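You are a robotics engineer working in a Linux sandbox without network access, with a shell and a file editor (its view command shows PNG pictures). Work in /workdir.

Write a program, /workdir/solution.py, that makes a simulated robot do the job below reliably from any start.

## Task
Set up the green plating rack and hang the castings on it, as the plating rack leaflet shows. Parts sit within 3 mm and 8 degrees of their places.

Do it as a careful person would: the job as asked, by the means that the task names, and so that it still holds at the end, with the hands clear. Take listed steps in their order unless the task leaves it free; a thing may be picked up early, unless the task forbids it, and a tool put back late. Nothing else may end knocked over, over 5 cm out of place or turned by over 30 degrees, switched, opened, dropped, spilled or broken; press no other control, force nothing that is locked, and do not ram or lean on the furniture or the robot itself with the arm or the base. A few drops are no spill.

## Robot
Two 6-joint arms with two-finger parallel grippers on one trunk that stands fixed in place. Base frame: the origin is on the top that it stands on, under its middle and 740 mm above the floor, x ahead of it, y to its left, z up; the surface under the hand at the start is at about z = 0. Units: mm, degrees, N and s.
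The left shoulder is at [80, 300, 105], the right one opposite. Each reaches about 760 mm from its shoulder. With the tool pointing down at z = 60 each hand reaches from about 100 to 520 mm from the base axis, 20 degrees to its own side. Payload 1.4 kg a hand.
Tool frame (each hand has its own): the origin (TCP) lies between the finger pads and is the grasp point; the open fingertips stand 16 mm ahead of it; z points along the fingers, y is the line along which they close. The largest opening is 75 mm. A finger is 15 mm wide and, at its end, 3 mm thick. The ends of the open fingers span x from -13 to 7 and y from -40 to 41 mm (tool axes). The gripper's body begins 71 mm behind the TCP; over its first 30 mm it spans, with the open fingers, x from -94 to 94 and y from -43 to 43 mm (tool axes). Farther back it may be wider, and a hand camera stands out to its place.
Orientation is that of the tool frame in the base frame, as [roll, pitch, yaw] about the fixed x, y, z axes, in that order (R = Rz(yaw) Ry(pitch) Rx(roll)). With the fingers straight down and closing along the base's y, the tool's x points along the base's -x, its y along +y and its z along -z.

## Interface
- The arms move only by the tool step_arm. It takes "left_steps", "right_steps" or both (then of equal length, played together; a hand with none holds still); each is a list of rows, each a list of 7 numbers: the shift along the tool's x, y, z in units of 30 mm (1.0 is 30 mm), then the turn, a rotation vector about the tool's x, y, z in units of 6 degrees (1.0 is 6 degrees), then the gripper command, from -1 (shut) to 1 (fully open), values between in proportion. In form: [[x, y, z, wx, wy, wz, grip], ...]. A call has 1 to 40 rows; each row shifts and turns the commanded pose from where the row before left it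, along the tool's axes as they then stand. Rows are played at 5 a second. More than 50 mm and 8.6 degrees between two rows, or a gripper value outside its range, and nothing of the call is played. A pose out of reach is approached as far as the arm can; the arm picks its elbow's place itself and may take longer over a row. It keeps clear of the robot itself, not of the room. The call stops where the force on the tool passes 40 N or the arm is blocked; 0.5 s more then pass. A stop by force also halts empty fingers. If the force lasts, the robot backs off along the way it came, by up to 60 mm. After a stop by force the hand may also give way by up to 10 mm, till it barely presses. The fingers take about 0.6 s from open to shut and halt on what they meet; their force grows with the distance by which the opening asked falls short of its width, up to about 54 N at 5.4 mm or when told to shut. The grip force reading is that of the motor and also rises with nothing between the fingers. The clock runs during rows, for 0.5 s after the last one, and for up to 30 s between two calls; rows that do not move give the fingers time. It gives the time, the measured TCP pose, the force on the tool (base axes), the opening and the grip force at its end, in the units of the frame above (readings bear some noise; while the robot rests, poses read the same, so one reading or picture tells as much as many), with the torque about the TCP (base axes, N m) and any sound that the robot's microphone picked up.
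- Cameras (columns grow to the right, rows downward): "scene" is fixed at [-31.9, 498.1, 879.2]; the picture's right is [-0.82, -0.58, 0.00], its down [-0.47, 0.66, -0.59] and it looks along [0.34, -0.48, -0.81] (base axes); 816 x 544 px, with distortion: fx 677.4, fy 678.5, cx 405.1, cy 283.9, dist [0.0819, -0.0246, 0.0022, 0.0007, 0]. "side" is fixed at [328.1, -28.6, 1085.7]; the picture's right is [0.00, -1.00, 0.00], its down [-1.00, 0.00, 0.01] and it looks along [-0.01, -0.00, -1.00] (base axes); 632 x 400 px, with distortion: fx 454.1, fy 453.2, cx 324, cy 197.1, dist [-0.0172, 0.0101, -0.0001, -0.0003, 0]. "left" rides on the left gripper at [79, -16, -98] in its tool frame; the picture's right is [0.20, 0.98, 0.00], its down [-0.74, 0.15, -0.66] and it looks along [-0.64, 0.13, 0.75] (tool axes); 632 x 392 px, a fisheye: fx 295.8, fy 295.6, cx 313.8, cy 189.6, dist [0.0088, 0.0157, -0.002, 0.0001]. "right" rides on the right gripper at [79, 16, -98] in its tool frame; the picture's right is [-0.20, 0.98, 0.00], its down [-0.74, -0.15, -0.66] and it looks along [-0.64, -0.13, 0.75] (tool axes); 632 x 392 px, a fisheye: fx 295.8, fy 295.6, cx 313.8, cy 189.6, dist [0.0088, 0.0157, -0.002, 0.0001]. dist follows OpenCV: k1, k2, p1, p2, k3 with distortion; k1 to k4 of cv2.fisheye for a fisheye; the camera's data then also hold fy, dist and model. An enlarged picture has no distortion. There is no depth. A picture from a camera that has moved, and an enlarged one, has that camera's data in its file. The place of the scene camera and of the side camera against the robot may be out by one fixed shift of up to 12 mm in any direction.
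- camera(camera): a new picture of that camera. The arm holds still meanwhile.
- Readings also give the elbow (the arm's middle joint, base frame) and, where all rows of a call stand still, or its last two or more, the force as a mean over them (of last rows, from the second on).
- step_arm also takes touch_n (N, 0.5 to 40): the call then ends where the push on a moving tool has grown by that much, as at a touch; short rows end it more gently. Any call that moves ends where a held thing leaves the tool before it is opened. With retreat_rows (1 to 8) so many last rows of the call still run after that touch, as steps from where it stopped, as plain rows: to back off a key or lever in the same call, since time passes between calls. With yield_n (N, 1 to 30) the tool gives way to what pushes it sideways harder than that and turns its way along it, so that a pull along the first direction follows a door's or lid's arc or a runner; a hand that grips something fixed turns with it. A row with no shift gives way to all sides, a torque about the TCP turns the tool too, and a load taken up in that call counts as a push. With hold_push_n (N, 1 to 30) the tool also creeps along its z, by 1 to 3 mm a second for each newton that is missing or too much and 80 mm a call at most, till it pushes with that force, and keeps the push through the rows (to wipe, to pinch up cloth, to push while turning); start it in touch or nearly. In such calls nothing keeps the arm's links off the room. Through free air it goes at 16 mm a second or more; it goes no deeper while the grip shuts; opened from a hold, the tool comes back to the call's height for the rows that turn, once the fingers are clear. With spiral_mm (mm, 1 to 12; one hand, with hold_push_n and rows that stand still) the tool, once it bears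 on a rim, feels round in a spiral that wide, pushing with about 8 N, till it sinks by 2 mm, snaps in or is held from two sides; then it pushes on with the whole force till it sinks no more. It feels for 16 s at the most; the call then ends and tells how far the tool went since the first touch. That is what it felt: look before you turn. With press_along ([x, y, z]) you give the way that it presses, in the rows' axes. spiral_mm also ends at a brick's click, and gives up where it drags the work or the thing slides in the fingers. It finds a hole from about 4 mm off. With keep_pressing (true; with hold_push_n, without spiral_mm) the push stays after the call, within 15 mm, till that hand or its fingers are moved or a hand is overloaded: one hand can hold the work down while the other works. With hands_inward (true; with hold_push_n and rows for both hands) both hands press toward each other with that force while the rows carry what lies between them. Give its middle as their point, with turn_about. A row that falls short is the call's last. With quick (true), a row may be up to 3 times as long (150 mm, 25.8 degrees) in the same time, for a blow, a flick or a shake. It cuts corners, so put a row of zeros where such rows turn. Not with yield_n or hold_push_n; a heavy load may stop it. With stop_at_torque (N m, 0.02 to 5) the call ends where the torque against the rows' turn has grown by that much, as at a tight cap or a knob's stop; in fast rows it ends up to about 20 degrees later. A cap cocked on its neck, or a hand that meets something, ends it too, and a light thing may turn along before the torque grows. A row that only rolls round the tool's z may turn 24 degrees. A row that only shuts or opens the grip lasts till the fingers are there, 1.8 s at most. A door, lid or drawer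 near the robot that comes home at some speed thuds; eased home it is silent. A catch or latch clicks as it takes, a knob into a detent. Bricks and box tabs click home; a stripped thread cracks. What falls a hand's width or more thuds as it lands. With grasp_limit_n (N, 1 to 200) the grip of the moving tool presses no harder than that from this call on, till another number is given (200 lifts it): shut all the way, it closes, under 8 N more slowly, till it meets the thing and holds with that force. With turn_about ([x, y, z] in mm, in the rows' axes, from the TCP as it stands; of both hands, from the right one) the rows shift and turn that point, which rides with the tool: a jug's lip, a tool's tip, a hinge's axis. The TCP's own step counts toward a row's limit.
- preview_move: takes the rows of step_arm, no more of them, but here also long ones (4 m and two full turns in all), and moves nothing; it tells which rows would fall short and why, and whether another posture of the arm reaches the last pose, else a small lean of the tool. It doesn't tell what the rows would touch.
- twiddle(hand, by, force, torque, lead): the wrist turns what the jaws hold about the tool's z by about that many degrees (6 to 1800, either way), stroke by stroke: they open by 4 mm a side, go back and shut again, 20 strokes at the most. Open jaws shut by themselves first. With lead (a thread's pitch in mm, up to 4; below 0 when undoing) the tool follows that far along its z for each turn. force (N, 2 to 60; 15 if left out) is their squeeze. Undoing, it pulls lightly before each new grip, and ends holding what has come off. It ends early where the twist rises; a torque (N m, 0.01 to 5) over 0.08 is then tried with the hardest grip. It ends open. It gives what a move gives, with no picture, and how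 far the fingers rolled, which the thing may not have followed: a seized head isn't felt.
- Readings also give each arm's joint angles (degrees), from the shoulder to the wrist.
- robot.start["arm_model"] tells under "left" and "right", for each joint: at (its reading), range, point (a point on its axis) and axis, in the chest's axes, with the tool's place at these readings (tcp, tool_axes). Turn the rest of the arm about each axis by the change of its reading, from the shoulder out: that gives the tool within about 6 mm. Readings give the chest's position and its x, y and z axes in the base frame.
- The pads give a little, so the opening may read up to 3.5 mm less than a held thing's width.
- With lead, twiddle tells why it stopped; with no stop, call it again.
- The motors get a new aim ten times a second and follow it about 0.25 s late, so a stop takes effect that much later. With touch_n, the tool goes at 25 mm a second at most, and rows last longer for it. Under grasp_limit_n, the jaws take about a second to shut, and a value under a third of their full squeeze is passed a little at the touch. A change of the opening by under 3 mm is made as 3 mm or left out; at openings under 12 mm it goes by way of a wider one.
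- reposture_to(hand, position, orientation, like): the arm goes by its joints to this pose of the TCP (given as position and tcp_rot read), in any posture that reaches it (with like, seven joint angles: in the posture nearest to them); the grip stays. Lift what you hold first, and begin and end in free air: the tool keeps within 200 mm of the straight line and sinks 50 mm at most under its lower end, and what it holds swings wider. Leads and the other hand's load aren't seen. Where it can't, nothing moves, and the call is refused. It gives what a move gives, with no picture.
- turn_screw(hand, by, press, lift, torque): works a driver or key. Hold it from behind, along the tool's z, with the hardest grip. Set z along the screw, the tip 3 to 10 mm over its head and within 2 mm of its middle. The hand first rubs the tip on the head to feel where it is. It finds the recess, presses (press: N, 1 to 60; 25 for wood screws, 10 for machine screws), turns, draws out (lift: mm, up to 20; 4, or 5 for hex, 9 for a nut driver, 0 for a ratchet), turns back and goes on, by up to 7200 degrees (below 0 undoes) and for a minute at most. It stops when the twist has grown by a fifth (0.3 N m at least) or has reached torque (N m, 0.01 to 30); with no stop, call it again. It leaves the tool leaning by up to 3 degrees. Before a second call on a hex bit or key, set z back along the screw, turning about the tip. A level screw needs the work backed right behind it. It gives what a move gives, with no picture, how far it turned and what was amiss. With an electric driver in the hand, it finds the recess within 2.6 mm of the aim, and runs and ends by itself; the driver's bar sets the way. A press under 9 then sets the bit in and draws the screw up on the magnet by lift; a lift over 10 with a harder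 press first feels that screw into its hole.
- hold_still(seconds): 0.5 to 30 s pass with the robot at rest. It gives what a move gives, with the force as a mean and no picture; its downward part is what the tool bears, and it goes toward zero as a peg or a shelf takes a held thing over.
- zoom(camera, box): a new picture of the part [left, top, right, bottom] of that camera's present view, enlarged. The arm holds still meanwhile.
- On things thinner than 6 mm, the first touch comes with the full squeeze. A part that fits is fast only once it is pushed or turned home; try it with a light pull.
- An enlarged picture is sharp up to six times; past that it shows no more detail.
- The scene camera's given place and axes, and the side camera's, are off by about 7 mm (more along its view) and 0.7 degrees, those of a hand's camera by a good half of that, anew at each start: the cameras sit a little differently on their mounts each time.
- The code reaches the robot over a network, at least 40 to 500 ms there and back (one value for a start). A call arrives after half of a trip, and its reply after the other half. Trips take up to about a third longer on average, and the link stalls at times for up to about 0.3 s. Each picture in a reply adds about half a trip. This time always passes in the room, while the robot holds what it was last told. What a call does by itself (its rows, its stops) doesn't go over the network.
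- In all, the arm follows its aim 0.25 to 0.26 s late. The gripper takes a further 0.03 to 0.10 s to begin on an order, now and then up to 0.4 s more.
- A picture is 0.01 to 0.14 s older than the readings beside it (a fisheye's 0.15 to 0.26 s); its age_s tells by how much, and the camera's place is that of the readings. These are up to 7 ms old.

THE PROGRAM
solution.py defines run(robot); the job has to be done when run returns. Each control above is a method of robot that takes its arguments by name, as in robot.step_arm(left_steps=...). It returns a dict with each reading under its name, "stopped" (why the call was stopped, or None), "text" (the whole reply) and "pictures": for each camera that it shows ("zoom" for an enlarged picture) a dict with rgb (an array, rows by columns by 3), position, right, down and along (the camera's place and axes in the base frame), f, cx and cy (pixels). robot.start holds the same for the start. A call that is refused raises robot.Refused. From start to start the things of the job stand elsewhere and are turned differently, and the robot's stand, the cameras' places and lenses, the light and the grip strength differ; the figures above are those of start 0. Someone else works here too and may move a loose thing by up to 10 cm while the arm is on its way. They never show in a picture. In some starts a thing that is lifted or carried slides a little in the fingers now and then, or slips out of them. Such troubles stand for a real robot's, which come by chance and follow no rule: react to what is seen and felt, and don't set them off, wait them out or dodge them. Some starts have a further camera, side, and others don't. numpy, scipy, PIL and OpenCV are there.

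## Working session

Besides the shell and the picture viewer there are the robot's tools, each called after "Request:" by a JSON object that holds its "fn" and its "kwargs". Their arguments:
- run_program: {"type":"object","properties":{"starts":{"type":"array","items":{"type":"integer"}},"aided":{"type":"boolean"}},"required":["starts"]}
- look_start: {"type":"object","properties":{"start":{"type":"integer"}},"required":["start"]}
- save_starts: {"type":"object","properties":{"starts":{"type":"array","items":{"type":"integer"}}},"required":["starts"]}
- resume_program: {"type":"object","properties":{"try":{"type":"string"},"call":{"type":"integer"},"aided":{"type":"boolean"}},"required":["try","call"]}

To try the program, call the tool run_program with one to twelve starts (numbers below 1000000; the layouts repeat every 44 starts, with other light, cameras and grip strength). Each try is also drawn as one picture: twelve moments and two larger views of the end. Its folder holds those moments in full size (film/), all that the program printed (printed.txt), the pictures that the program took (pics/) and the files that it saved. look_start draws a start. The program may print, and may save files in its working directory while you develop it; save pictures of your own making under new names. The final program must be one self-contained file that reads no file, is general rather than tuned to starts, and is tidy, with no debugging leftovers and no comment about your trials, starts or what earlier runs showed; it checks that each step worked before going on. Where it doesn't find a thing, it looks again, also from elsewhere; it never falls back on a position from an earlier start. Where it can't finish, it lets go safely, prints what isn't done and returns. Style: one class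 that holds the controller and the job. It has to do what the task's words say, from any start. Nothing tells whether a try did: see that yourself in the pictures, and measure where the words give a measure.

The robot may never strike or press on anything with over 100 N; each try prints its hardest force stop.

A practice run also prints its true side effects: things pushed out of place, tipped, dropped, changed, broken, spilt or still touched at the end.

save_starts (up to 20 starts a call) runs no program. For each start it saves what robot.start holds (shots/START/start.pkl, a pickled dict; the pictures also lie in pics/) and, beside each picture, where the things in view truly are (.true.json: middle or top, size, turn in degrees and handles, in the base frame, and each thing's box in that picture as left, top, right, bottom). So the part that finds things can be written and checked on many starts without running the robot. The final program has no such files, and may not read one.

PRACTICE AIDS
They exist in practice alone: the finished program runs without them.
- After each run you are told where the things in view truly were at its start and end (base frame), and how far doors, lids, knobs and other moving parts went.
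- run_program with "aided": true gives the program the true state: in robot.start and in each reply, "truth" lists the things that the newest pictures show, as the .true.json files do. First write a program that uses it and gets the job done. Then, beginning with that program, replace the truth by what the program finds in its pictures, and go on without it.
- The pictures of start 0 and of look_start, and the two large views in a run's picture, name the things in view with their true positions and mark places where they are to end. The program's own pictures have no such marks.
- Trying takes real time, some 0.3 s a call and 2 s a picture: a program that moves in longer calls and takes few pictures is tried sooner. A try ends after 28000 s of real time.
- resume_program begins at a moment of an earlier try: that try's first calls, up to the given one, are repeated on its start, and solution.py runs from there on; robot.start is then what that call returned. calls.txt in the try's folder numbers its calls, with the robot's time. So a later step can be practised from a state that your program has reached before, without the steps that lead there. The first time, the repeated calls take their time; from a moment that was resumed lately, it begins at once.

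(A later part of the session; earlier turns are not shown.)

View /workdir/m.png

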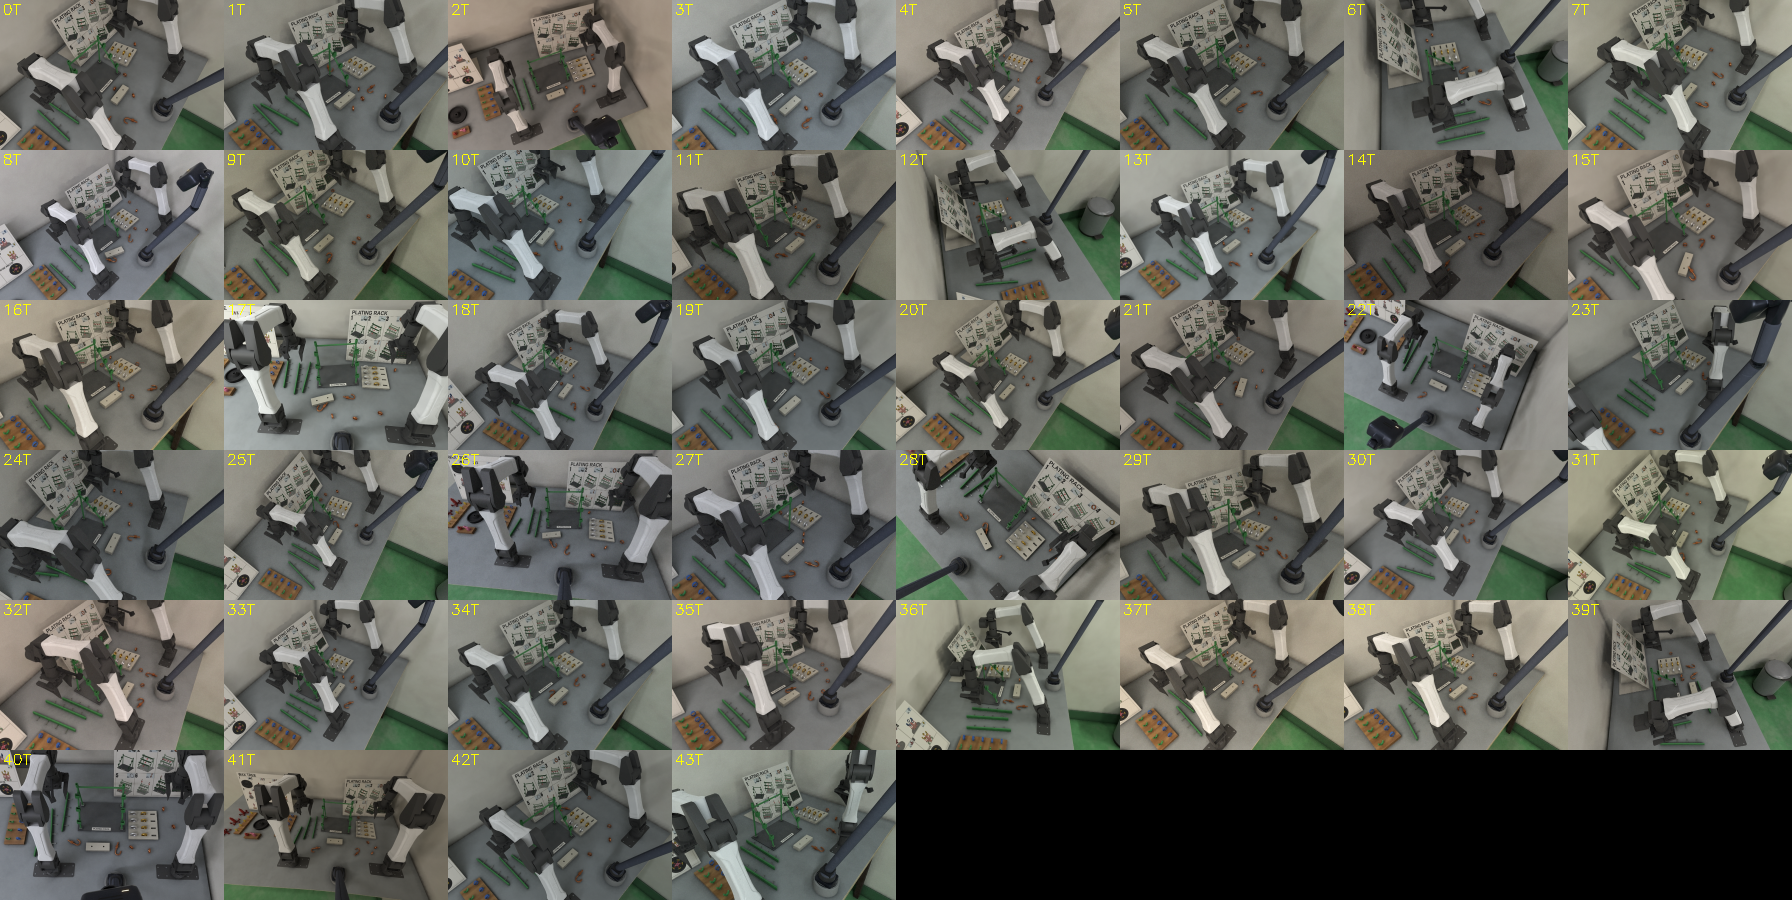

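```bash
cd /workdir && cat dv.py | head -40; cat fake.py | head -60
```

```text
import pickle,json,glob,time,sys
_src=''.join(open(f).read() for f in sorted(glob.glob('/workdir/src/p*.py')));open('/tmp/all.py','w').write(_src);exec(compile(_src,'/tmp/all.py','exec'))
np.set_printoptions(suppress=True,linewidth=200,precision=2)
def mkview(p,C=None,k=1):
    if C is None:
        R=np.array([p['right'],p['down'],p['along']]).T;u,_,v=np.linalg.svd(R);C=frame(*p['position']);C[:3,:3]=u@v
    rgb=p['rgb'] if k==1 else cv2.resize(p['rgb'],None,fx=k,fy=k,interpolation=cv2.INTER_AREA)
    return Bag(rgb=rgb,f=p['f']*k,centre=(np.array([p['cx'],p['cy']])+.5)*k-.5,pose=C,cache={},hidden=np.zeros(rgb.shape[:2],np.uint8))
def over(v,items,size=420,crop=True,hidden=None,txt=''):
    hd=v.hidden if hidden is None else hidden
    U=[outline(v,s,T,hd)[1] for s,T in items];h,w=v.rgb.shape[:2];lo=np.zeros(2);n=max(h,w)
    if crop and items:
        a=np.clip(project(v,apply(items[0][1],items[0][0].hulls.reshape(-1,3))),0,[w,h]);n=min(n,np.ptp(a,axis=0).max()*1.35+16);lo=(a.min(0)+a.max(0)-n)/2
    z=size/n;g=(255*(v.rgb[...,::-1]/255.)**.7).astype(np.uint8);g[...,0][hd>0]=g[...,0][hd>0]*.7+60
    im=cv2.warpAffine(g,np.array([[z,0,-z*lo[0]],[0,z,-z*lo[1]]]),(size,size if crop and items else int(h*z)),flags=cv2.INTER_CUBIC)
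    for u in U:
        for x in u: cv2.circle(im,tuple(((x-lo)*z*8).round().astype(int)),6,(255,0,255),-1,16,3)
    cv2.putText(im,txt,(2,12),0,.42,(0,255,255));return im
def tile(ims,n):
    h=max(i.shape[0] for i in ims);w=max(i.shape[1] for i in ims);M=np.zeros((h*((len(ims)+n-1)//n),w*n,3),np.uint8)
    for k,i in enumerate(ims): M[k//n*h:k//n*h+i.shape[0],k%n*w:k%n*w+i.shape[1]]=i
    return M
def show(ims,n=4): cv2.imwrite('/workdir/m.png',tile(ims,n))
def rpyT(p,r): T=frame(*p);T[:3,:3]=Rotation.from_euler('xyz',r,degrees=True).as_matrix();return T
def undist(p,f=None,size=None,c=None):
    K=np.array([[p['f'],0,p['cx']],[0,p['fy'],p['cy']],[0,0,1]]);f=f or p['f'];size=size or p['rgb'].shape[1::-1];c=c or (p['cx'],p['cy'])
    N=np.array([[f,0,c[0]],[0,f,c[1]],[0,0,1.]]);D=np.array(p['dist'],float)
    m=(cv2.fisheye if len(D)==4 else cv2).initUndistortRectifyMap(K,D,np.eye(3),N,size,cv2.CV_32FC1)
    return dict(p,rgb=cv2.remap(p['rgb'],*m,cv2.INTER_CUBIC),f=f,cx=c[0],cy=c[1])
def bundle(build,P,sig,obs,iters=4,reach=4):
    """obs: Bag(v,T,T0,cov); shape parameters refined by comparing outlines"""
    from scipy.spatial import cKDTree
    P=np.array(P,float);P0=P.copy()
    for it in range(iters):
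        S=build(P);Ss=[build(P+.3*e) for e in np.eye(len(P))];H=np.diag(1/np.square(sig));g=H@(P0-P);sc=[]
        for o in obs:
            r=fit(o.v,S,o.T0,o.cov,o.v.hidden,start=o.T,reaches=(7,5,4,3));o.T=r.pose;sc.append(r.score)
            X,u,m=outline(o.v,S,o.T,o.v.hidden);d,ok=nearest_edges(o.v,S.colour,u,m,reach);X,u,m,d=X[ok],u[ok],m[ok],d[ok]
            A=[]
            for s in Ss:
"""fake.py start[m]... : planning-only run on a saved layout (m: co-worker moves rack/tray)"""
from v import *
import dv
OUT=[]
dv.print=lambda *a:OUT.append(' '.join(map(str,a)))
class Rb:
    class Refused(Exception): pass
class Fake(PlatingRackJob):
    def drive(s,arm,path,pace=30.,free=True): arm.q=np.clip(path[-1],LOWEST,HIGHEST);arm.opening=arm.width if arm.held else arm.grip;s.n+=1;s.carry_along()
    def settle(s,arm,t,*a): s.drive(arm,[s.solve(arm,t)])
    def set_grip(s,arm,o): arm.grip=arm.opening=o
    def get_in_step(s,*a,**k): pass
    def holds_well(s,arm): return True
    def sight_part(s,arm,t,near,d):
        if d: t.pose=frame(*s.rng.normal(0,[1.5,1.5,0]))@t.pose
        return True
    def sight_held(s,*a): s.carry_along()
    def sight_rack(s,*a): s.carry_along()
    def lift(s,arm):
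        super().lift(arm)
        if arm.held.kind in RADIUS: arm.hold=frame(*s.rng.normal(0,[1.5,0,1.5]))@arm.hold
    def sight_at_rack(s,arm,t,*a): s.carry_along();return True
    def touch_down(s,arm,t): s.glide(arm,[t]);OUT.append('via '+arm.held.kind[0]);return 0
    def survey(s): s.in_doubt=False;s.uncover(s.rack.pose)
    def review(s): s.uncover(s.rack.pose)
    def plan(s,seat):
        t=time.time();p=super().plan(seat)
        if p and p.cost>=TIGHT: OUT.append('T '+seat.kind[0])
        if time.time()-t>25: OUT.append('slow '+seat.kind[0])
        if not p and s.daring>=6: pickle.dump((vars(s)|{'robot':0},seat),open(f'/tmp/fk{s.tag}.pkl','wb'));raise KeyError(f'NOPLAN {[x is seat for x in s.seats].index(True)}')
        return p
    def hang_casting(s,arm,place):
        if arm.held.kind[0]=='l' and abs(place[1,3])>50:
            t=place@inv(arm.hold);P=hand_shape(36.).edges;P=np.c_[apply(t,P[:,:3]),P[:,12]]
            d=next((d for d in range(8) if min(gap_to(SHAPES['frame'],np.eye(4),P+[d,0,z,0],9) for z in (1,5,10))<.5),9)
            if d<4: OUT.append(f'{arm.name[0]}{place[1,3]:.0f} roll{np.degrees(np.arcsin(t[2,1])):.0f} d{d}')
        return super().hang_casting(arm,place)
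    def recover(s):
        s.bad+=1
        if s.bad>7: pickle.dump((vars(s)|{'robot':0},None),open(f'/tmp/fk{s.tag}.pkl','wb'));raise KeyError('BAD')
        super().recover()
def state(tag):
    j=object.__new__(Fake);st,seat=pickle.load(open(f'/tmp/fk{tag}.pkl','rb'));vars(j).update(st);j.robot=Rb();return j,seat
def make(tag):
    n=int(tag.rstrip('mnf'));r=Rb();r.start=pickle.load(open(f'shots/{n}/start.pkl','rb'));j=Fake(r);j.tag=tag;j.n=j.bad=0;j.rng=g=np.random.default_rng([n,*map(ord,tag)]);T={}
    for p in glob.glob(f'shots/{n}/**/*.true.json',recursive=True):
        J=json.load(open(p))
        for t in (J if isinstance(J,list) else J['things']): T[t['name'],tuple(t['centre'])]=t
    for t in T.values():
        k=next(k for k in('frame',*PARTS) if t['name'].endswith(k));P=frame(*t['centre'],rz=t['yaw']+90)
        if k=='frame': j.errors[-3:]=*P[:2,3],heading(P);j.things.insert(0,j.rack)
        else: j.note(k,P@frame(11*(k=='bar'),ry=90*(k=='ring' and P[2,3]<6)))
    j.carry_along();m=np.mean([t.pose[:3,3] for t in j.loose('medium hoop')],0);l=np.mean([t.pose[:3,3] for t in j.loose('large hoop')],0)
    j.note('tray',frame(*m[:2],rz=np.degrees(np.arctan2(*(l-m)[1::-1]))-90)@frame(0,3.8));H=[]
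    for name in j.fixed:
        p=j.lenses[name];K=np.array([[p['f'],0,p['cx']],[0,p['fy'],p['cy']],[0,0,1]]);v=mkview(dict(p,rgb=cv2.undistort(p['rgb'],K,np.array(p['dist']))));v.name=name;v.hidden=j.robot_mask(v)
        f=fit(v,SHAPES['frame'],j.rack.pose,spread([8,8,10,.6,.6,.6],inv(j.rack.pose)@v.pose),v.hidden);v.pose=j.rack.pose@inv(f.pose)@v.pose
        v.bare,v.taken,v.plain=table_and_clutter(v);v.known=v.hidden.copy();j.overviews.append(v)
    j.map_clutter()
    for v in j.overviews:
```

```bash
cd /workdir && cat > a49.py <<'EOF'
from v import *
class Rb:
    class Refused(Exception): pass
def mk(n,noside=False):
    r=Rb();r.start=pickle.load(open(f'shots/{n}/start.pkl','rb'))
    if noside: r.start['pictures'].pop('side',None)
    j=PlatingRackJob(r)
    for name in j.fixed:
        p=j.lenses[name];K=np.array([[p['f'],0,p['cx']],[0,p['fy'],p['cy']],[0,0,1]]);v=mkview(dict(p,rgb=cv2.undistort(p['rgb'],K,np.array(p['dist']))));v.name=name;v.hidden=j.robot_mask(v)
        v.bare,v.taken,v.plain=table_and_clutter(v);v.known=v.hidden.copy();j.overviews.append(v)
    return j
def lim(W,x,sg=-1):
    ys=np.arange(0,900,4.)*sg;P=np.c_[np.full(len(ys),x),ys];bad=((P@W[:,:2].T+W[:,2])>0).any(1);return int(abs(ys[bad.argmax()])) if bad.any() else 0
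def truth(n):
    T={}
    for p in glob.glob(f'shots/{n}/**/*.true.json',recursive=True):
        J=json.load(open(p))
        for t in (J if isinstance(J,list) else J['things']): T[t['name'],tuple(t['centre'])]=t
    return list(T.values())
if __name__=='__main__':
  for n in range(44):
    j=mk(n);j.map_walls();bare=ndimage.binary_opening(j.seen_cells(v.bare for v in j.overviews),np.ones((5,5)));H=ConvexHull(np.vstack([HOME_GROUND,MAP_CELLS[bare][:,:2]])).equations;T=truth(n)
    R=next(t for t in T if 'frame' in t['name'])
    print(n,'rack',R['centre'][:2],R['yaw'],'ys',min(t['centre'][1] for t in T),max(t['centre'][1] for t in T),'hull R',[lim(H,x) for x in(0,150,300)],'wall',[lim(j.walls,x) for x in(0,150,300)],'hull L',[lim(H,x,1) for x in(0,150,300)])
EOF
python3 a49.py | sed 's/\.0//g'
```

```text
0 rack [393, 29] -92 ys -337 354 hull R [492, 484, 476] wall [492, 484, 476] hull L [744, 744, 744]
1 rack [357, 56] -92 ys -230 377 hull R [480, 480, 480] wall [480, 480, 480] hull L [548, 640, 732]
2 rack [364, 27] -90 ys -319 356 hull R [492, 488, 456] wall [492, 488, 456] hull L [616, 752, 760]
3 rack [330, 107] -91 ys -239 376 hull R [444, 456, 456] wall [456, 456, 456] hull L [664, 792, 712]
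4 rack [329, 105] -91 ys -253 427 hull R [424, 416, 408] wall [424, 416, 408] hull L [788, 800, 760]
5 rack [367, 85] -92 ys -308 404 hull R [416, 432, 440] wall [416, 432, 440] hull L [764, 800, 800]
6 rack [390, 90] -90 ys -313 362 hull R [456, 464, 468] wall [456, 464, 468] hull L [492, 492, 492]
7 rack [388, 83] -93 ys -270 392 hull R [460, 460, 460] wall [460, 460, 460] hull L [488, 548, 580]
8 rack [317, 92] -92 ys -324 420 hull R [444, 440, 436] wall [444, 440, 436] hull L [680, 708, 732]
9 rack [390, 90] -90 ys -277 397 hull R [412, 428, 432] wall [412, 428, 432] hull L [800, 800, 796]
10 rack [350, 65] -90 ys -290 334 hull R [484, 488, 488] wall [484, 488, 488] hull L [800, 800, 800]
11 rack [402, -64] -88 ys -413 212 hull R [576, 588, 600] wall [576, 588, 600] hull L [420, 440, 456]
12 rack [340, -10] -90 ys -342 299 hull R [552, 552, 552] wall [552, 552, 552] hull L [532, 560, 560]
13 rack [390, 40] -90 ys -356 342 hull R [500, 500, 500] wall [500, 500, 500] hull L [488, 544, 604]
14 rack [338, 87] -95 ys -281 403 hull R [440, 444, 436] wall [440, 444, 436] hull L [800, 800, 800]
15 rack [390, 46] -90 ys -338 365 hull R [460, 468, 472] wall [460, 468, 472] hull L [776, 800, 788]
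16 rack [390, 40] -90 ys -290 351 hull R [484, 488, 492] wall [496, 496, 496] hull L [596, 560, 520]
17 rack [379, 45] -82 ys -319 359 hull R [472, 512, 508] wall [472, 512, 508] hull L [584, 652, 720]
18 rack [392, -65] -89 ys -475 244 hull R [584, 584, 584] wall [584, 584, 584] hull L [540, 628, 676]
19 rack [331, 88] -82 ys -256 394 hull R [448, 444, 436] wall [448, 444, 436] hull L [616, 640, 660]
20 rack [386, 100] -85 ys -130 395 hull R [452, 448, 440] wall [452, 448, 440] hull L [500, 564, 628]
21 rack [390, 40] -90 ys -346 318 hull R [492, 488, 484] wall [492, 488, 484] hull L [732, 764, 740]
22 rack [390, 40] -90 ys -338 361 hull R [508, 508, 508] wall [508, 508, 508] hull L [744, 800, 800]
23 rack [381, -273] -91 ys -576 7 hull R [792, 800, 712] wall [0, 0, 0] hull L [792, 792, 692]
24 rack [390, 4] -93 ys -410 292 hull R [532, 528, 528] wall [532, 528, 528] hull L [392, 396, 400]
25 rack [340, 90] -90 ys -261 400 hull R [440, 440, 436] wall [440, 440, 436] hull L [752, 800, 772]
26 rack [387, 33] -85 ys -336 356 hull R [508, 504, 500] wall [508, 504, 500] hull L [692, 760, 768]
27 rack [404, 41] 92 ys -305 355 hull R [496, 500, 500] wall [496, 500, 500] hull L [800, 800, 784]
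28 rack [395, 90] -88 ys -314 428 hull R [428, 428, 428] wall [428, 428, 428] hull L [640, 788, 776]
29 rack [380, 52] -94 ys -379 337 hull R [492, 492, 492] wall [492, 492, 492] hull L [500, 484, 472]
30 rack [368, 86] -86 ys -209 392 hull R [456, 456, 456] wall [456, 456, 456] hull L [676, 728, 776]
31 rack [371, 40] -90 ys -352 357 hull R [496, 492, 492] wall [496, 492, 492] hull L [516, 592, 648]
32 rack [331, 93] -96 ys -263 415 hull R [452, 452, 456] wall [452, 452, 456] hull L [748, 744, 744]
33 rack [325, 102] -89 ys -257 389 hull R [428, 436, 436] wall [436, 436, 436] hull L [600, 700, 792]
34 rack [395, 35] -94 ys -327 314 hull R [480, 488, 484] wall [492, 488, 484] hull L [704, 656, 604]
35 rack [344, 77] -91 ys -302 380 hull R [460, 460, 460] wall [460, 460, 460] hull L [652, 704, 756]
36 rack [400, 97] -92 ys -247 396 hull R [484, 504, 496] wall [484, 504, 496] hull L [800, 800, 780]
37 rack [377, 48] -93 ys -211 342 hull R [484, 484, 484] wall [484, 484, 484] hull L [768, 720, 664]
38 rack [399, 56] -91 ys -328 341 hull R [480, 476, 472] wall [480, 476, 472] hull L [480, 532, 588]
39 rack [399, 87] -88 ys -314 331 hull R [500, 496, 496] wall [500, 496, 496] hull L [452, 452, 456]
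40 rack [347, 76] -91 ys -302 385 hull R [456, 456, 432] wall [456, 456, 432] hull L [764, 716, 672]
41 rack [394, 37] -92 ys -264 352 hull R [504, 496, 488] wall [504, 496, 488] hull L [708, 800, 788]
42 rack [381, 78] -90 ys -335 393 hull R [444, 440, 440] wall [444, 440, 440] hull L [616, 616, 612]
43 rack [393, -143] -89 ys -549 138 hull R [712, 716, 720] wall [712, 716, 720] hull L [400, 408, 412]
```

```bash
cd /workdir && cat > a50.py <<'EOF'
from a49 import *
import os
print([n for n in os.listdir('shots') if 'side' not in pickle.load(open(f'shots/{n}/start.pkl','rb'))['pictures']])
for n in sorted(map(int,os.listdir('shots'))):
    out=[]
    for ns in (0,1):
        j=mk(n,ns);j.map_walls();out.append([lim(j.walls,x) for x in(0,150,300)]+[lim(j.walls,x,1) for x in(0,150,300)])
    R=next(t for t in truth(n) if 'frame' in t['name'])
    if n>43 or abs(np.subtract(*out)).max()>25 or any(out[0][3:]): print(n,round(535-R['centre'][1]),*out)
EOF
python3 a50.py
```

```text
[]
0 506 [492, 484, 476, 0, 0, 0] [464, 464, 468, 0, 0, 0]
10 470 [484, 488, 488, 0, 0, 0] [440, 472, 488, 0, 0, 0]
17 490 [472, 512, 508, 0, 0, 0] [0, 0, 0, 0, 0, 0]
19 447 [448, 444, 436, 0, 0, 0] [408, 420, 432, 0, 0, 0]
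26 502 [508, 504, 500, 0, 0, 0] [0, 0, 0, 0, 0, 0]
28 445 [428, 428, 428, 0, 0, 0] [0, 0, 0, 0, 0, 0]
36 438 [484, 504, 496, 0, 0, 780] [452, 452, 448, 0, 0, 0]
39 448 [500, 496, 496, 0, 0, 0] [444, 452, 456, 0, 0, 0]
40 459 [456, 456, 432, 0, 0, 0] [0, 0, 0, 0, 0, 0]
43 678 [712, 716, 720, 0, 0, 0] [0, 0, 0, 0, 0, 0]
45 479 [516, 512, 512, 0, 0, 0] [516, 512, 512, 0, 0, 0]
57 495 [492, 488, 484, 0, 0, 0] [428, 452, 472, 0, 0, 0]
90 508 [488, 484, 472, 0, 0, 0] [440, 452, 460, 0, 0, 0]
102 448 [440, 440, 424, 0, 0, 0] [408, 412, 412, 0, 0, 0]
135 428 [444, 456, 464, 0, 0, 0] [444, 456, 464, 0, 0, 0]
147 489 [472, 468, 464, 0, 0, 0] [468, 464, 460, 0, 0, 0]
180 430 [444, 444, 444, 0, 0, 0] [436, 436, 440, 0, 0, 0]
192 495 [472, 472, 472, 0, 0, 0] [456, 464, 468, 0, 0, 0]
237 490 [484, 484, 484, 0, 0, 0] [484, 484, 484, 0, 0, 0]
282 600 [588, 588, 584, 0, 0, 0] [588, 588, 572, 0, 0, 0]
327 447 [444, 444, 436, 0, 0, 0] [432, 432, 432, 0, 0, 0]
372 435 [428, 428, 420, 0, 0, 0] [420, 420, 416, 0, 0, 0]
445 450 [444, 448, 452, 0, 0, 0] [444, 448, 452, 0, 0, 0]
886 445 [412, 420, 428, 0, 0, 0] [428, 428, 428, 0, 0, 0]
4407 452 [440, 440, 440, 0, 0, 0] [440, 440, 440, 0, 0, 0]
8808 443 [452, 448, 432, 0, 0, 0] [420, 420, 420, 0, 0, 0]
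44009 445 [428, 432, 440, 0, 0, 0] [440, 440, 440, 0, 0, 0]
88010 470 [484, 484, 484, 0, 0, 0] [460, 456, 456, 0, 0, 0]
440011 599 [588, 576, 564, 0, 0, 0] [548, 560, 556, 0, 0, 0]
880012 545 [536, 540, 544, 0, 0, 0] [548, 548, 548, 0, 0, 0]
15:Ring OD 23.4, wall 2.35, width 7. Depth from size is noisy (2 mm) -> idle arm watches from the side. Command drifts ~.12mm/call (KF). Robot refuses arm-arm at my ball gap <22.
17:Run 021: bar sight fails only because side face is grey + 1.5px too strict at 5px/mm. dbg.pkl must stay <40MB (restarts).
```

```bash
cd /workdir && cat > e1.py <<'EOF'
from ed import *
span("    def map_walls(self):","    def map_clutter(self):",'''    def map_walls(self):
        """Takes a wall to stand wherever the bare table is seen to end at a wide, plain surface."""
        bare = ndimage.binary_opening(self.seen_cells(view.bare for view in self.overviews), np.ones((5, 5)))
        self.plain |= ndimage.binary_opening(self.seen_cells(view.plain for view in self.overviews), np.ones((12, 12)))
        sides = ConvexHull(np.vstack([HOME_GROUND, MAP_CELLS[bare][:, :2]])).equations
        beyond = MAP_CELLS[..., :2] @ sides[:, :2].T + sides[:, 2]
        farthest = beyond.max(-1, keepdims=True)
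        strips = (abs(farthest - 120) < 110) & (beyond > farthest - 15)
        self.walls = sides[strips[self.plain].sum(0) > .1 * strips.sum((0, 1))]

''')
rep("""        self.walls = ConvexHull(HOME_GROUND).equations
""","""        self.plain = np.zeros(self.clutter_depth.shape, bool)
        self.walls = ConvexHull(HOME_GROUND).equations
""")
EOF
python3 e1.py; cat > a50.py <<'EOF'
from a49 import *
import os
def ratio(j):
    bare = ndimage.binary_opening(j.seen_cells(view.bare for view in j.overviews), np.ones((5, 5)))
    sides = ConvexHull(np.vstack([HOME_GROUND, MAP_CELLS[bare][:, :2]])).equations
    beyond = MAP_CELLS[..., :2] @ sides[:, :2].T + sides[:, 2];far=beyond.max(-1,keepdims=True);st=(abs(far - 120) < 110) & (beyond > far - 15);r=st[j.plain].sum(0)/(1+st.sum((0,1)))
    return ' '.join('%.2f'%r[np.argmax(sides@[x,y,1])] for x,y in((0,-500),(250,-600),(0,500),(250,600),(450,600),(700,200)))
if __name__=='__main__':
  for n in sorted(map(int,os.listdir('shots'))):
    j=mk(n);j.map_walls();print(n,[lim(j.walls,x) for x in(0,300)],[lim(j.walls,x,1) for x in(0,300,450)],ratio(j),end=' | ' if n%2==0 else '\n')
EOF
python3 a50.py | sed 's/0\././g'
```

```text
0 [492, 476] [0, 0, 0] .81 .81 .00 .00 .04 .00 | 1 [480, 480] [0, 0, 0] .74 .74 .00 .00 .00 .00
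2 [492, 456] [0, 0, 0] .91 .49 .00 .00 .00 .00 | 3 [444, 456] [0, 0, 0] .37 .66 .00 .00 .00 .17
4 [424, 408] [0, 0, 0] .72 .71 .00 .00 .00 .42 | 5 [416, 440] [0, 0, 0] .56 .77 .00 .00 .00 .03
6 [456, 468] [0, 0, 0] .59 .64 .00 .00 .00 .50 | 7 [460, 460] [0, 0, 0] .68 .68 .00 .00 .00 .15
8 [444, 436] [0, 0, 0] .42 .42 .00 .00 .08 .30 | 9 [412, 432] [0, 0, 0] .34 .63 .00 .00 .00 .00
10 [484, 488] [0, 0, 0] .92 .92 .00 .00 .01 .00 | 11 [576, 600] [0, 0, 0] .33 .33 .00 .00 .00 .00
12 [552, 552] [0, 0, 0] .67 .66 .00 .00 .00 .82 | 13 [500, 500] [0, 0, 0] .56 .56 .00 .00 .00 .00
14 [440, 436] [0, 0, 796] .90 .90 .00 .00 .21 .68 | 15 [460, 472] [0, 0, 0] .62 .73 .00 .00 .00 .00
16 [484, 492] [0, 0, 0] .25 .25 .00 .00 .00 .00 | 17 [472, 508] [0, 0, 0] .29 .42 .00 .00 .00 .00
18 [584, 584] [0, 0, 0] .89 .89 .00 .00 .00 .00 | 19 [448, 436] [0, 0, 0] .62 .62 .00 .00 .00 .21
20 [452, 440] [0, 0, 0] .53 .51 .00 .00 .00 .00 | 21 [492, 484] [0, 0, 0] .75 .74 .00 .00 .00 .00
22 [508, 508] [0, 0, 0] .84 .84 .00 .00 .00 .00 | 23 [0, 0] [0, 0, 0] .00 .00 .00 .00 .00 .00
24 [532, 528] [0, 0, 0] .57 .56 .00 .00 .00 .01 | 25 [440, 436] [0, 0, 0] .80 .67 .00 .00 .00 .15
26 [508, 500] [0, 0, 0] .74 .73 .00 .00 .00 .00 | 27 [496, 500] [0, 0, 0] .83 .85 .00 .00 .00 .00
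28 [428, 428] [0, 0, 0] .50 .50 .00 .00 .06 .00 | 29 [492, 492] [0, 0, 0] .24 .24 .00 .00 .00 .00
30 [456, 456] [0, 0, 0] .64 .64 .00 .00 .00 .00 | 31 [496, 492] [0, 0, 0] .72 .72 .00 .00 .00 .00
32 [452, 456] [0, 0, 748] .74 .74 .00 .00 .13 .39 | 33 [428, 436] [0, 0, 0] .51 .49 .00 .00 .02 .12
34 [480, 484] [0, 0, 0] .34 .57 .00 .00 .00 .00 | 35 [460, 460] [0, 0, 0] .89 .89 .00 .00 .00 .19
36 [484, 496] [0, 780, 636] 1.00 .75 .00 .39 .39 .77 | 37 [484, 484] [0, 0, 0] .71 .71 .00 .00 .00 .00
38 [480, 472] [0, 0, 0] .59 .57 .00 .00 .00 .00 | 39 [500, 496] [0, 0, 0] .72 .72 .00 .00 .00 .00
40 [456, 432] [0, 0, 0] .66 .53 .00 .00 .00 .45 | 41 [504, 488] [0, 0, 0] .94 .86 .00 .00 .00 .00
42 [444, 440] [0, 0, 0] .42 .41 .00 .00 .00 .00 | 43 [712, 720] [0, 0, 0] .00 .64 .00 .00 .00 .00
45 [516, 512] [0, 0, 0] .86 .87 .00 .06 .04 .00
57 [492, 484] [0, 0, 0] .76 .72 .00 .00 .00 .18
90 [488, 472] [0, 0, 0] .36 .49 .00 .00 .00 .00 | 102 [440, 424] [0, 0, 812] .93 .77 .00 .00 .26 .72 | 135 [444, 464] [0, 0, 0] .59 .67 .00 .00 .00 .04
147 [472, 464] [0, 0, 0] .80 .79 .00 .00 .00 .00
180 [444, 444] [0, 0, 0] .72 .72 .00 .00 .04 .75 | 192 [472, 472] [0, 0, 0] .44 .44 .00 .00 .00 .00 | 237 [484, 484] [0, 0, 0] .55 .55 .00 .00 .00 .00
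282 [588, 584] [0, 0, 880] .94 .94 .00 .00 .20 .00 | 327 [436, 436] [0, 0, 0] .18 .58 .00 .00 .00 .11
372 [428, 420] [0, 0, 0] .66 .67 .00 .00 .00 .00 | 445 [444, 452] [0, 0, 0] .78 .77 .00 .00 .00 .00
886 [412, 428] [0, 0, 0] .51 .54 .00 .00 .00 .00 | 4407 [440, 440] [0, 0, 0] .29 .29 .00 .00 .00 .00
8808 [452, 432] [0, 0, 792] .50 .35 .00 .00 .10 .28 | 44009 [428, 440] [0, 0, 0] .64 .64 .00 .00 .00 .00
88010 [484, 484] [0, 0, 0] .92 .92 .00 .00 .00 .00 | 440011 [584, 564] [0, 0, 0] .53 .36 .00 .00 .00 .13
880012 [536, 544] [0, 0, 756] .68 .69 .00 .00 .00 .68 | 
```

```bash
cd /workdir && cat > a51.py <<'EOF'
from a50 import *
for d in sorted(glob.glob('runs/0[34]*/obs0000.pkl')):
    n=int(d.split('start')[1].split('/')[0]);O=pickle.load(open(d,'rb'));D={'obs':O};j=mk(0);j.overviews=[];seen=set()
    for i,o in enumerate(O[:6]):
        if o['name'] in('scene','side') and o['name'] not in seen:
            seen.add(o['name']);w=getview(D,i);w.bare,w.taken,w.plain=table_and_clutter(w);j.overviews.append(w)
    j.map_walls();print(d[6:8],n,[lim(j.walls,x) for x in(0,300)],[lim(j.walls,x,1) for x in(0,300)],ratio(j)[:19],end=' | ')
EOF
python3 a51.py | sed 's/0\././g'
```

```text
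30 21 [496, 492] [0, 0] .67 .67 .00 .00 | 30 22 [500, 512] [0, 0] .25 .82 .00 .00 | 30 24 [524, 524] [0, 0] .30 .30 .00 .00 | 30 25 [436, 436] [0, 0] .57 .57 .00 .00 | 30 26 [484, 500] [0, 0] .67 .71 .00 .00 | 30 28 [424, 424] [0, 0] .44 .44 .00 .00 | 30 29 [496, 488] [0, 0] .44 .43 .00 .00 | 30 30 [448, 452] [0, 0] .26 .28 .00 .00 | 30 31 [496, 496] [0, 0] .07 .36 .00 .00 | 31 25 [436, 436] [0, 0] .36 .36 .00 .00 | 31 3 [420, 452] [0, 0] .21 .28 .00 .00 | 31 4 [392, 400] [0, 0] .31 .31 .00 .00 | 31 5 [420, 440] [0, 0] .21 .47 .00 .00 | 33 25 [436, 436] [0, 0] .36 .36 .00 .00 | 33 3 [420, 452] [0, 0] .21 .24 .00 .00 | 33 4 [392, 400] [0, 0] .31 .31 .00 .00 | 33 5 [420, 440] [0, 0] .21 .42 .00 .00 | 34 27 [484, 496] [0, 0] .53 .74 .00 .00 | 35 23 [0, 0] [0, 0] .00 .00 .00 .00 | 36 23 [0, 0] [0, 0] .00 .00 .00 .00 | 37 23 [0, 0] [0, 0] .00 .00 .00 .00 | 38 23 [0, 0] [0, 0] .00 .00 .00 .00 | 38 7 [452, 468] [0, 0] .51 .51 .00 .00 | 39 23 [0, 0] [0, 0] .00 .00 .00 .00 | 39 7 [452, 468] [0, 0] .51 .51 .00 .00 | 40 23 [0, 0] [0, 0] .00 .00 .00 .00 | 40 4 [404, 420] [0, 0] .67 .67 .00 .00 | 40 6 [444, 468] [0, 0] .52 .66 .00 .00 | 40 9 [412, 432] [0, 0] .27 .52 .00 .00 | 41 1 [480, 484] [0, 0] .68 .68 .00 .00 | 41 2 [460, 492] [0, 0] .83 .82 .00 .00 | 41 23 [0, 0] [0, 0] .00 .00 .00 .00 | 41 4 [404, 420] [0, 0] .67 .67 .00 .00 | 42 1 [480, 484] [0, 0] .68 .68 .00 .00 | 42 23 [0, 0] [0, 0] .00 .00 .00 .00 | 43 44 [452, 508] [0, 0] .53 .53 .00 .00 | 43 51 [404, 424] [0, 0] .79 .79 .00 .00 | 45 34 [460, 484] [0, 0] .00 .64 .00 .00 | 46 78 [472, 484] [0, 0] .75 .75 .00 .00 | 46 79 [420, 424] [0, 0] .23 .23 .00 .00 | 47 80 [440, 448] [0, 0] .09 .29 .00 .00 | 47 81 [488, 492] [0, 0] .45 .45 .00 .00 | 49 42 [424, 424] [0, 0] .13 .13 .00 .00 | 
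```

```bash
cd /workdir && cat > e1.py <<'EOF'
from ed import *
rep("sum(0) > .1 * strips.sum","sum(0) > .07 * strips.sum")
rep("""    def run(self):
        for arm in self.arms:
""","""    def run(self):
        for name in self.fixed:
            self.attempt(self.overview, name)
        for arm in self.arms:
""")
EOF
python3 e1.py; grep -l "leant\|hardest press" runs/0[2-4]*/log.txt; grep -h "leant\|hardest press" runs/0[3-4]*/log.txt | cut -c1-200 | head; cat runs/0[3-4]*/log.txt | grep " text " | sed 's/^[^t]*text//; s/[0-9.-]\+/N/g' | sort | uniq -c | sort -rn | cut -c1-230 | head -30
```

```text
runs/025_start5/log.txt
runs/026_start6/log.txt
runs/049_start42/log.txt
[38 106s/86]   text step_arm ['the right forearm leant on something, up to 33 N', 'stopped in row 19 (right hand): the arm was blocked; the commanded pose is now the measured one']
[42 111s/91]   text step_arm ['the right forearm leant on something, up to 42 N', 'hardest press of base, trunk or arm so far: 38 N', 'stopped in row 6 (right hand): the arm was blocked (forearm on so
    829  step_arm ['head pan, tilt: [N, N]']
     67  reposture_to ['head pan, tilt: [N, N]']
      6  step_arm ['stopped in row N (left hand): the held thing left the tool; the commanded pose is now the measured one']
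      5  step_arm ["right hand out of reach, approached as far as the arm can: row N (row N: the arm would meet the robot's body; short by N mm and N degrees)"]
      2  step_arm ['heard: thud', 'stopped in row N (right hand): the held thing left the tool; the commanded pose is now the measured one']
      2  step_arm ["left hand out of reach, approached as far as the arm can: row N (row N: the arm can't take that pose from this posture; short by N mm and N degrees)"]
      1  step_arm ['the right forearm leant on something, up to N N', 'stopped in row N (right hand): the arm was blocked; the commanded pose is now the measured one']
      1  step_arm ['the right forearm leant on something, up to N N', 'hardest press of base, trunk or arm so far: N N', 'stopped in row N (right hand): the arm was blocked (forearm on something outside); the commanded pose is now
      1  step_arm ['stopped in row N (right hand): the held thing left the tool; the commanded pose is now the measured one']
      1  step_arm ['stopped in row N (left hand): the force on the tool passed its limit at N N (the readings are from after the stop); the commanded pose is now the measured one']
      1  step_arm ['left hand out of reach, approached as far as the arm can: row N (row N: the arm would meet the other arm; short by N mm and N degrees)']
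      1  step_arm ['left hand out of reach, approached as far as the arm can: row N (row N: joint N at its end (N is at the shoulder); short by N mm and N degrees)']
      1  step_arm ['heard: thud, thud']
```

```bash
cd /workdir && cat > t5.py <<'EOF'
NOSIDE=False;MAXBAD=14;ATTEMPTS=10
def main(j):
    for n in j.fixed: j.overview(n)
    for a in j.arms: j.attempt(j.raise_arm,a)
    j.get_ready()
    j.complete(j.seats[:3])
EOF
./mk.sh t5.py
```

```text
2521 solution.py
```

Request:
{"fn": "run_program", "kwargs": {"starts": [40,41,42,43], "aided": true}}

```text
start 40: the program ran to its end; ended at 608 s after 296 calls; force stops 0; side effects: none; picture: runs/051_start40/film.png
truly, at the start (base frame, mm): plating rack frame middle [347.0, 76.0, 108.0], turned -91.0 degrees; pronged bar middle [372.0, 265.0, 9.0], turned -3.0 degrees; pronged bar middle [271.0, 327.0, 9.0], turned 4.0 degrees; pronged bar middle [238.0, 385.0, 9.0], turned -3.0 degrees; cast ring middle [290.0, -302.0, 12.0], turned -150.0 degrees; cast ring middle [175.0, -80.0, 12.0], turned 53.0 degrees; cast ring middle [159.0, -171.0, 12.0], turned 179.0 degrees; cast ring middle [392.0, -257.0, 12.0], turned 180.0 degrees; cast medium hoop middle [240.0, -147.0, 20.0], turned -90.0 degrees; cast medium hoop middle [280.0, -147.0, 20.0], turned -90.0 degrees; cast medium hoop middle [320.0, -147.0, 20.0], turned -90.0 degrees; cast medium hoop middle [360.0, -147.0, 20.0], turned -90.0 degrees; cast large hoop middle [240.0, -91.0, 23.0], turned -90.0 degrees; cast large hoop middle [280.0, -91.0, 23.0], turned -90.0 degrees; cast large hoop middle [320.0, -91.0, 23.0], turned -90.0 degrees; cast large hoop middle [360.0, -91.0, 23.0], turned -90.0 degrees
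truly, at the end (base frame, mm): plating rack frame middle [348.0, 76.0, 108.0], turned -91.0 degrees; pronged bar middle [276.0, 77.0, 71.0], turned -91.0 degrees; pronged bar middle [366.0, 76.0, 171.0], turned -91.0 degrees; pronged bar middle [321.0, 77.0, 121.0], turned -91.0 degrees; cast ring middle [290.0, -302.0, 12.0], turned -150.0 degrees; cast ring middle [175.0, -80.0, 12.0], turned 53.0 degrees; cast ring middle [159.0, -171.0, 12.0], turned 179.0 degrees; cast ring middle [392.0, -257.0, 12.0], turned 180.0 degrees; cast medium hoop middle [240.0, -147.0, 20.0], turned -90.0 degrees; cast medium hoop middle [280.0, -147.0, 20.0], turned -90.0 degrees; cast medium hoop middle [320.0, -147.0, 20.0], turned -90.0 degrees; cast medium hoop middle [360.0, -147.0, 20.0], turned -90.0 degrees; cast large hoop middle [240.0, -91.0, 23.0], turned -90.0 degrees; cast large hoop middle [280.0, -91.0, 23.0], turned -90.0 degrees; cast large hoop middle [320.0, -91.0, 23.0], turned -90.0 degrees; cast large hoop middle [360.0, -91.0, 23.0], turned -90.0 degrees
b0.8/0 b0.3/1 b1.2/1 r- r- r- r- m- m- m- m- l- l- l- l- h- h-

start 41: the program ran to its end; ended at 426 s after 216 calls; force stops 0; side effects: none; picture: runs/051_start41/film.png
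truly, at the start (base frame, mm): plating rack frame middle [394.0, 37.0, 108.0], turned -92.0 degrees; pronged bar middle [356.0, 210.0, 9.0], turned 2.0 degrees; pronged bar middle [342.0, 273.0, 9.0], turned 0.0 degrees; pronged bar middle [228.0, 352.0, 9.0], turned 175.0 degrees; cast ring middle [490.0, -162.0, 12.0], turned -126.0 degrees; cast ring middle [159.0, -232.0, 12.0], turned 137.0 degrees; cast ring middle [239.0, -214.0, 12.0], turned 38.0 degrees; cast ring middle [202.0, -264.0, 12.0], turned 113.0 degrees; cast medium hoop middle [301.0, -210.0, 20.0], turned -93.0 degrees; cast medium hoop middle [341.0, -212.0, 20.0], turned -93.0 degrees; cast medium hoop middle [381.0, -214.0, 20.0], turned -93.0 degrees; cast medium hoop middle [421.0, -216.0, 20.0], turned -93.0 degrees; cast large hoop middle [304.0, -154.0, 23.0], turned -93.0 degrees; cast large hoop middle [344.0, -156.0, 23.0], turned -93.0 degrees; cast large hoop middle [384.0, -158.0, 23.0], turned -93.0 degrees; cast large hoop middle [424.0, -160.0, 23.0], turned -93.0 degrees
truly, at the end (base frame, mm): plating rack frame middle [394.0, 37.0, 108.0], turned -92.0 degrees; pronged bar middle [323.0, 41.0, 71.0], turned -92.0 degrees; pronged bar middle [368.0, 39.0, 121.0], turned -92.0 degrees; pronged bar middle [413.0, 37.0, 171.0], turned -92.0 degrees; cast ring middle [490.0, -162.0, 12.0], turned -126.0 degrees; cast ring middle [159.0, -232.0, 12.0], turned 137.0 degrees; cast ring middle [239.0, -214.0, 12.0], turned 38.0 degrees; cast ring middle [202.0, -264.0, 12.0], turned 113.0 degrees; cast medium hoop middle [301.0, -210.0, 20.0], turned -93.0 degrees; cast medium hoop middle [341.0, -212.0, 20.0], turned -93.0 degrees; cast medium hoop middle [381.0, -214.0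, 20.0], turned -93.0 degrees; cast medium hoop middle [421.0, -216.0, 20.0], turned -93.0 degrees; cast large hoop middle [304.0, -154.0, 23.0], turned -93.0 degrees; cast large hoop middle [344.0, -156.0, 23.0], turned -93.0 degrees; cast large hoop middle [384.0, -158.0, 23.0], turned -93.0 degrees; cast large hoop middle [424.0, -160.0, 23.0], turned -93.0 degrees
b0.9/1 b0.7/1 b0.6/2 r- r- r- r- m- m- m- m- l- l- l- l- h- h-

start 42: the program ran to its end; ended at 569 s after 275 calls; force stops 0; side effects: none; picture: runs/051_start42/film.png
truly, at the start (base frame, mm): plating rack frame middle [381.0, 78.0, 108.0], turned -90.0 degrees; pronged bar middle [337.0, 258.0, 9.0], turned 7.0 degrees; pronged bar middle [369.0, 325.0, 9.0], turned 0.0 degrees; pronged bar middle [448.0, 393.0, 9.0], turned 8.0 degrees; cast ring middle [138.0, -159.0, 12.0], turned -41.0 degrees; cast ring middle [196.0, -235.0, 12.0], turned -156.0 degrees; cast ring middle [159.0, -9.0, 12.0], turned -161.0 degrees; cast ring middle [427.0, -335.0, 12.0], turned 31.0 degrees; cast medium hoop middle [290.0, -147.0, 20.0], turned -90.0 degrees; cast medium hoop middle [330.0, -147.0, 20.0], turned -90.0 degrees; cast medium hoop middle [370.0, -147.0, 20.0], turned -90.0 degrees; cast medium hoop middle [410.0, -147.0, 20.0], turned -90.0 degrees; cast large hoop middle [290.0, -91.0, 23.0], turned -90.0 degrees; cast large hoop middle [330.0, -91.0, 23.0], turned -90.0 degrees; cast large hoop middle [370.0, -91.0, 23.0], turned -90.0 degrees; cast large hoop middle [410.0, -91.0, 23.0], turned -90.0 degrees
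truly, at the end (base frame, mm): plating rack frame middle [381.0, 78.0, 108.0], turned -90.0 degrees; pronged bar middle [355.0, 79.0, 121.0], turned -91.0 degrees; pronged bar middle [309.0, 79.0, 71.0], turned -90.0 degrees; pronged bar middle [399.0, 78.0, 171.0], turned -90.0 degrees; cast ring middle [138.0, -159.0, 12.0], turned -41.0 degrees; cast ring middle [196.0, -235.0, 12.0], turned -156.0 degrees; cast ring middle [159.0, -9.0, 12.0], turned -161.0 degrees; cast ring middle [427.0, -335.0, 12.0], turned 31.0 degrees; cast medium hoop middle [290.0, -147.0, 20.0], turned -90.0 degrees; cast medium hoop middle [330.0, -147.0, 20.0], turned -90.0 degrees; cast medium hoop middle [370.0, -147.0, 20.0], turned -90.0 degrees; cast medium hoop middle [410.0, -147.0, 20.0], turned -90.0 degrees; cast large hoop middle [290.0, -91.0, 23.0], turned -90.0 degrees; cast large hoop middle [330.0, -91.0, 23.0], turned -90.0 degrees; cast large hoop middle [370.0, -91.0, 23.0], turned -90.0 degrees; cast large hoop middle [410.0, -91.0, 23.0], turned -90.0 degrees
b0.9/1 b0.4/2 b0.9/2 r- r- r- r- m- m- m- m- l- l- l- l- h- h-

start 43: the program ran to its end; ended at 637 s after 309 calls; force stops 0; side effects: none; picture: runs/051_start43/film.png
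truly, at the start (base frame, mm): plating rack frame middle [393.0, -143.0, 108.0], turned -89.0 degrees; pronged bar middle [350.0, 14.0, 9.0], turned 0.0 degrees; pronged bar middle [332.0, 63.0, 9.0], turned 2.0 degrees; pronged bar middle [252.0, 138.0, 9.0], turned 3.0 degrees; cast ring middle [479.0, -437.0, 12.0], turned 157.0 degrees; cast ring middle [119.0, -430.0, 12.0], turned -15.0 degrees; cast ring middle [305.0, -549.0, 12.0], turned 171.0 degrees; cast ring middle [207.0, -487.0, 12.0], turned 95.0 degrees; cast medium hoop middle [296.0, -441.0, 20.0], turned -89.0 degrees; cast medium hoop middle [336.0, -440.0, 20.0], turned -89.0 degrees; cast medium hoop middle [376.0, -439.0, 20.0], turned -89.0 degrees; cast medium hoop middle [416.0, -438.0, 20.0], turned -89.0 degrees; cast large hoop middle [295.0, -385.0, 23.0], turned -89.0 degrees; cast large hoop middle [335.0, -384.0, 23.0], turned -89.0 degrees; cast large hoop middle [374.0, -383.0, 23.0], turned -89.0 degrees; cast large hoop middle [414.0, -382.0, 23.0], turned -89.0 degrees
truly, at the end (base frame, mm): plating rack frame middle [393.0, -143.0, 108.0], turned -89.0 degrees; pronged bar middle [367.0, -142.0, 121.0], turned -89.0 degrees; pronged bar middle [412.0, -142.0, 171.0], turned -89.0 degrees; pronged bar middle [322.0, -143.0, 71.0], turned -89.0 degrees; cast ring middle [479.0, -437.0, 12.0], turned 157.0 degrees; cast ring middle [119.0, -430.0, 12.0], turned -15.0 degrees; cast ring middle [305.0, -549.0, 12.0], turned 171.0 degrees; cast ring middle [207.0, -487.0, 12.0], turned 95.0 degrees; cast medium hoop middle [296.0, -441.0, 20.0], turned -89.0 degrees; cast medium hoop middle [336.0, -440.0, 20.0], turned -89.0 degrees; cast medium hoop middle [376.0,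 -439.0, 20.0], turned -89.0 degrees; cast medium hoop middle [416.0, -438.0, 20.0], turned -89.0 degrees; cast large hoop middle [295.0, -385.0, 23.0], turned -89.0 degrees; cast large hoop middle [335.0, -384.0, 23.0], turned -89.0 degrees; cast large hoop middle [374.0, -383.0, 23.0], turned -89.0 degrees; cast large hoop middle [414.0, -382.0, 23.0], turned -89.0 degrees
b0.7/0 b0.6/1 b1.2/1 r- r- r- r- m- m- m- m- l- l- l- l- h- h-
```

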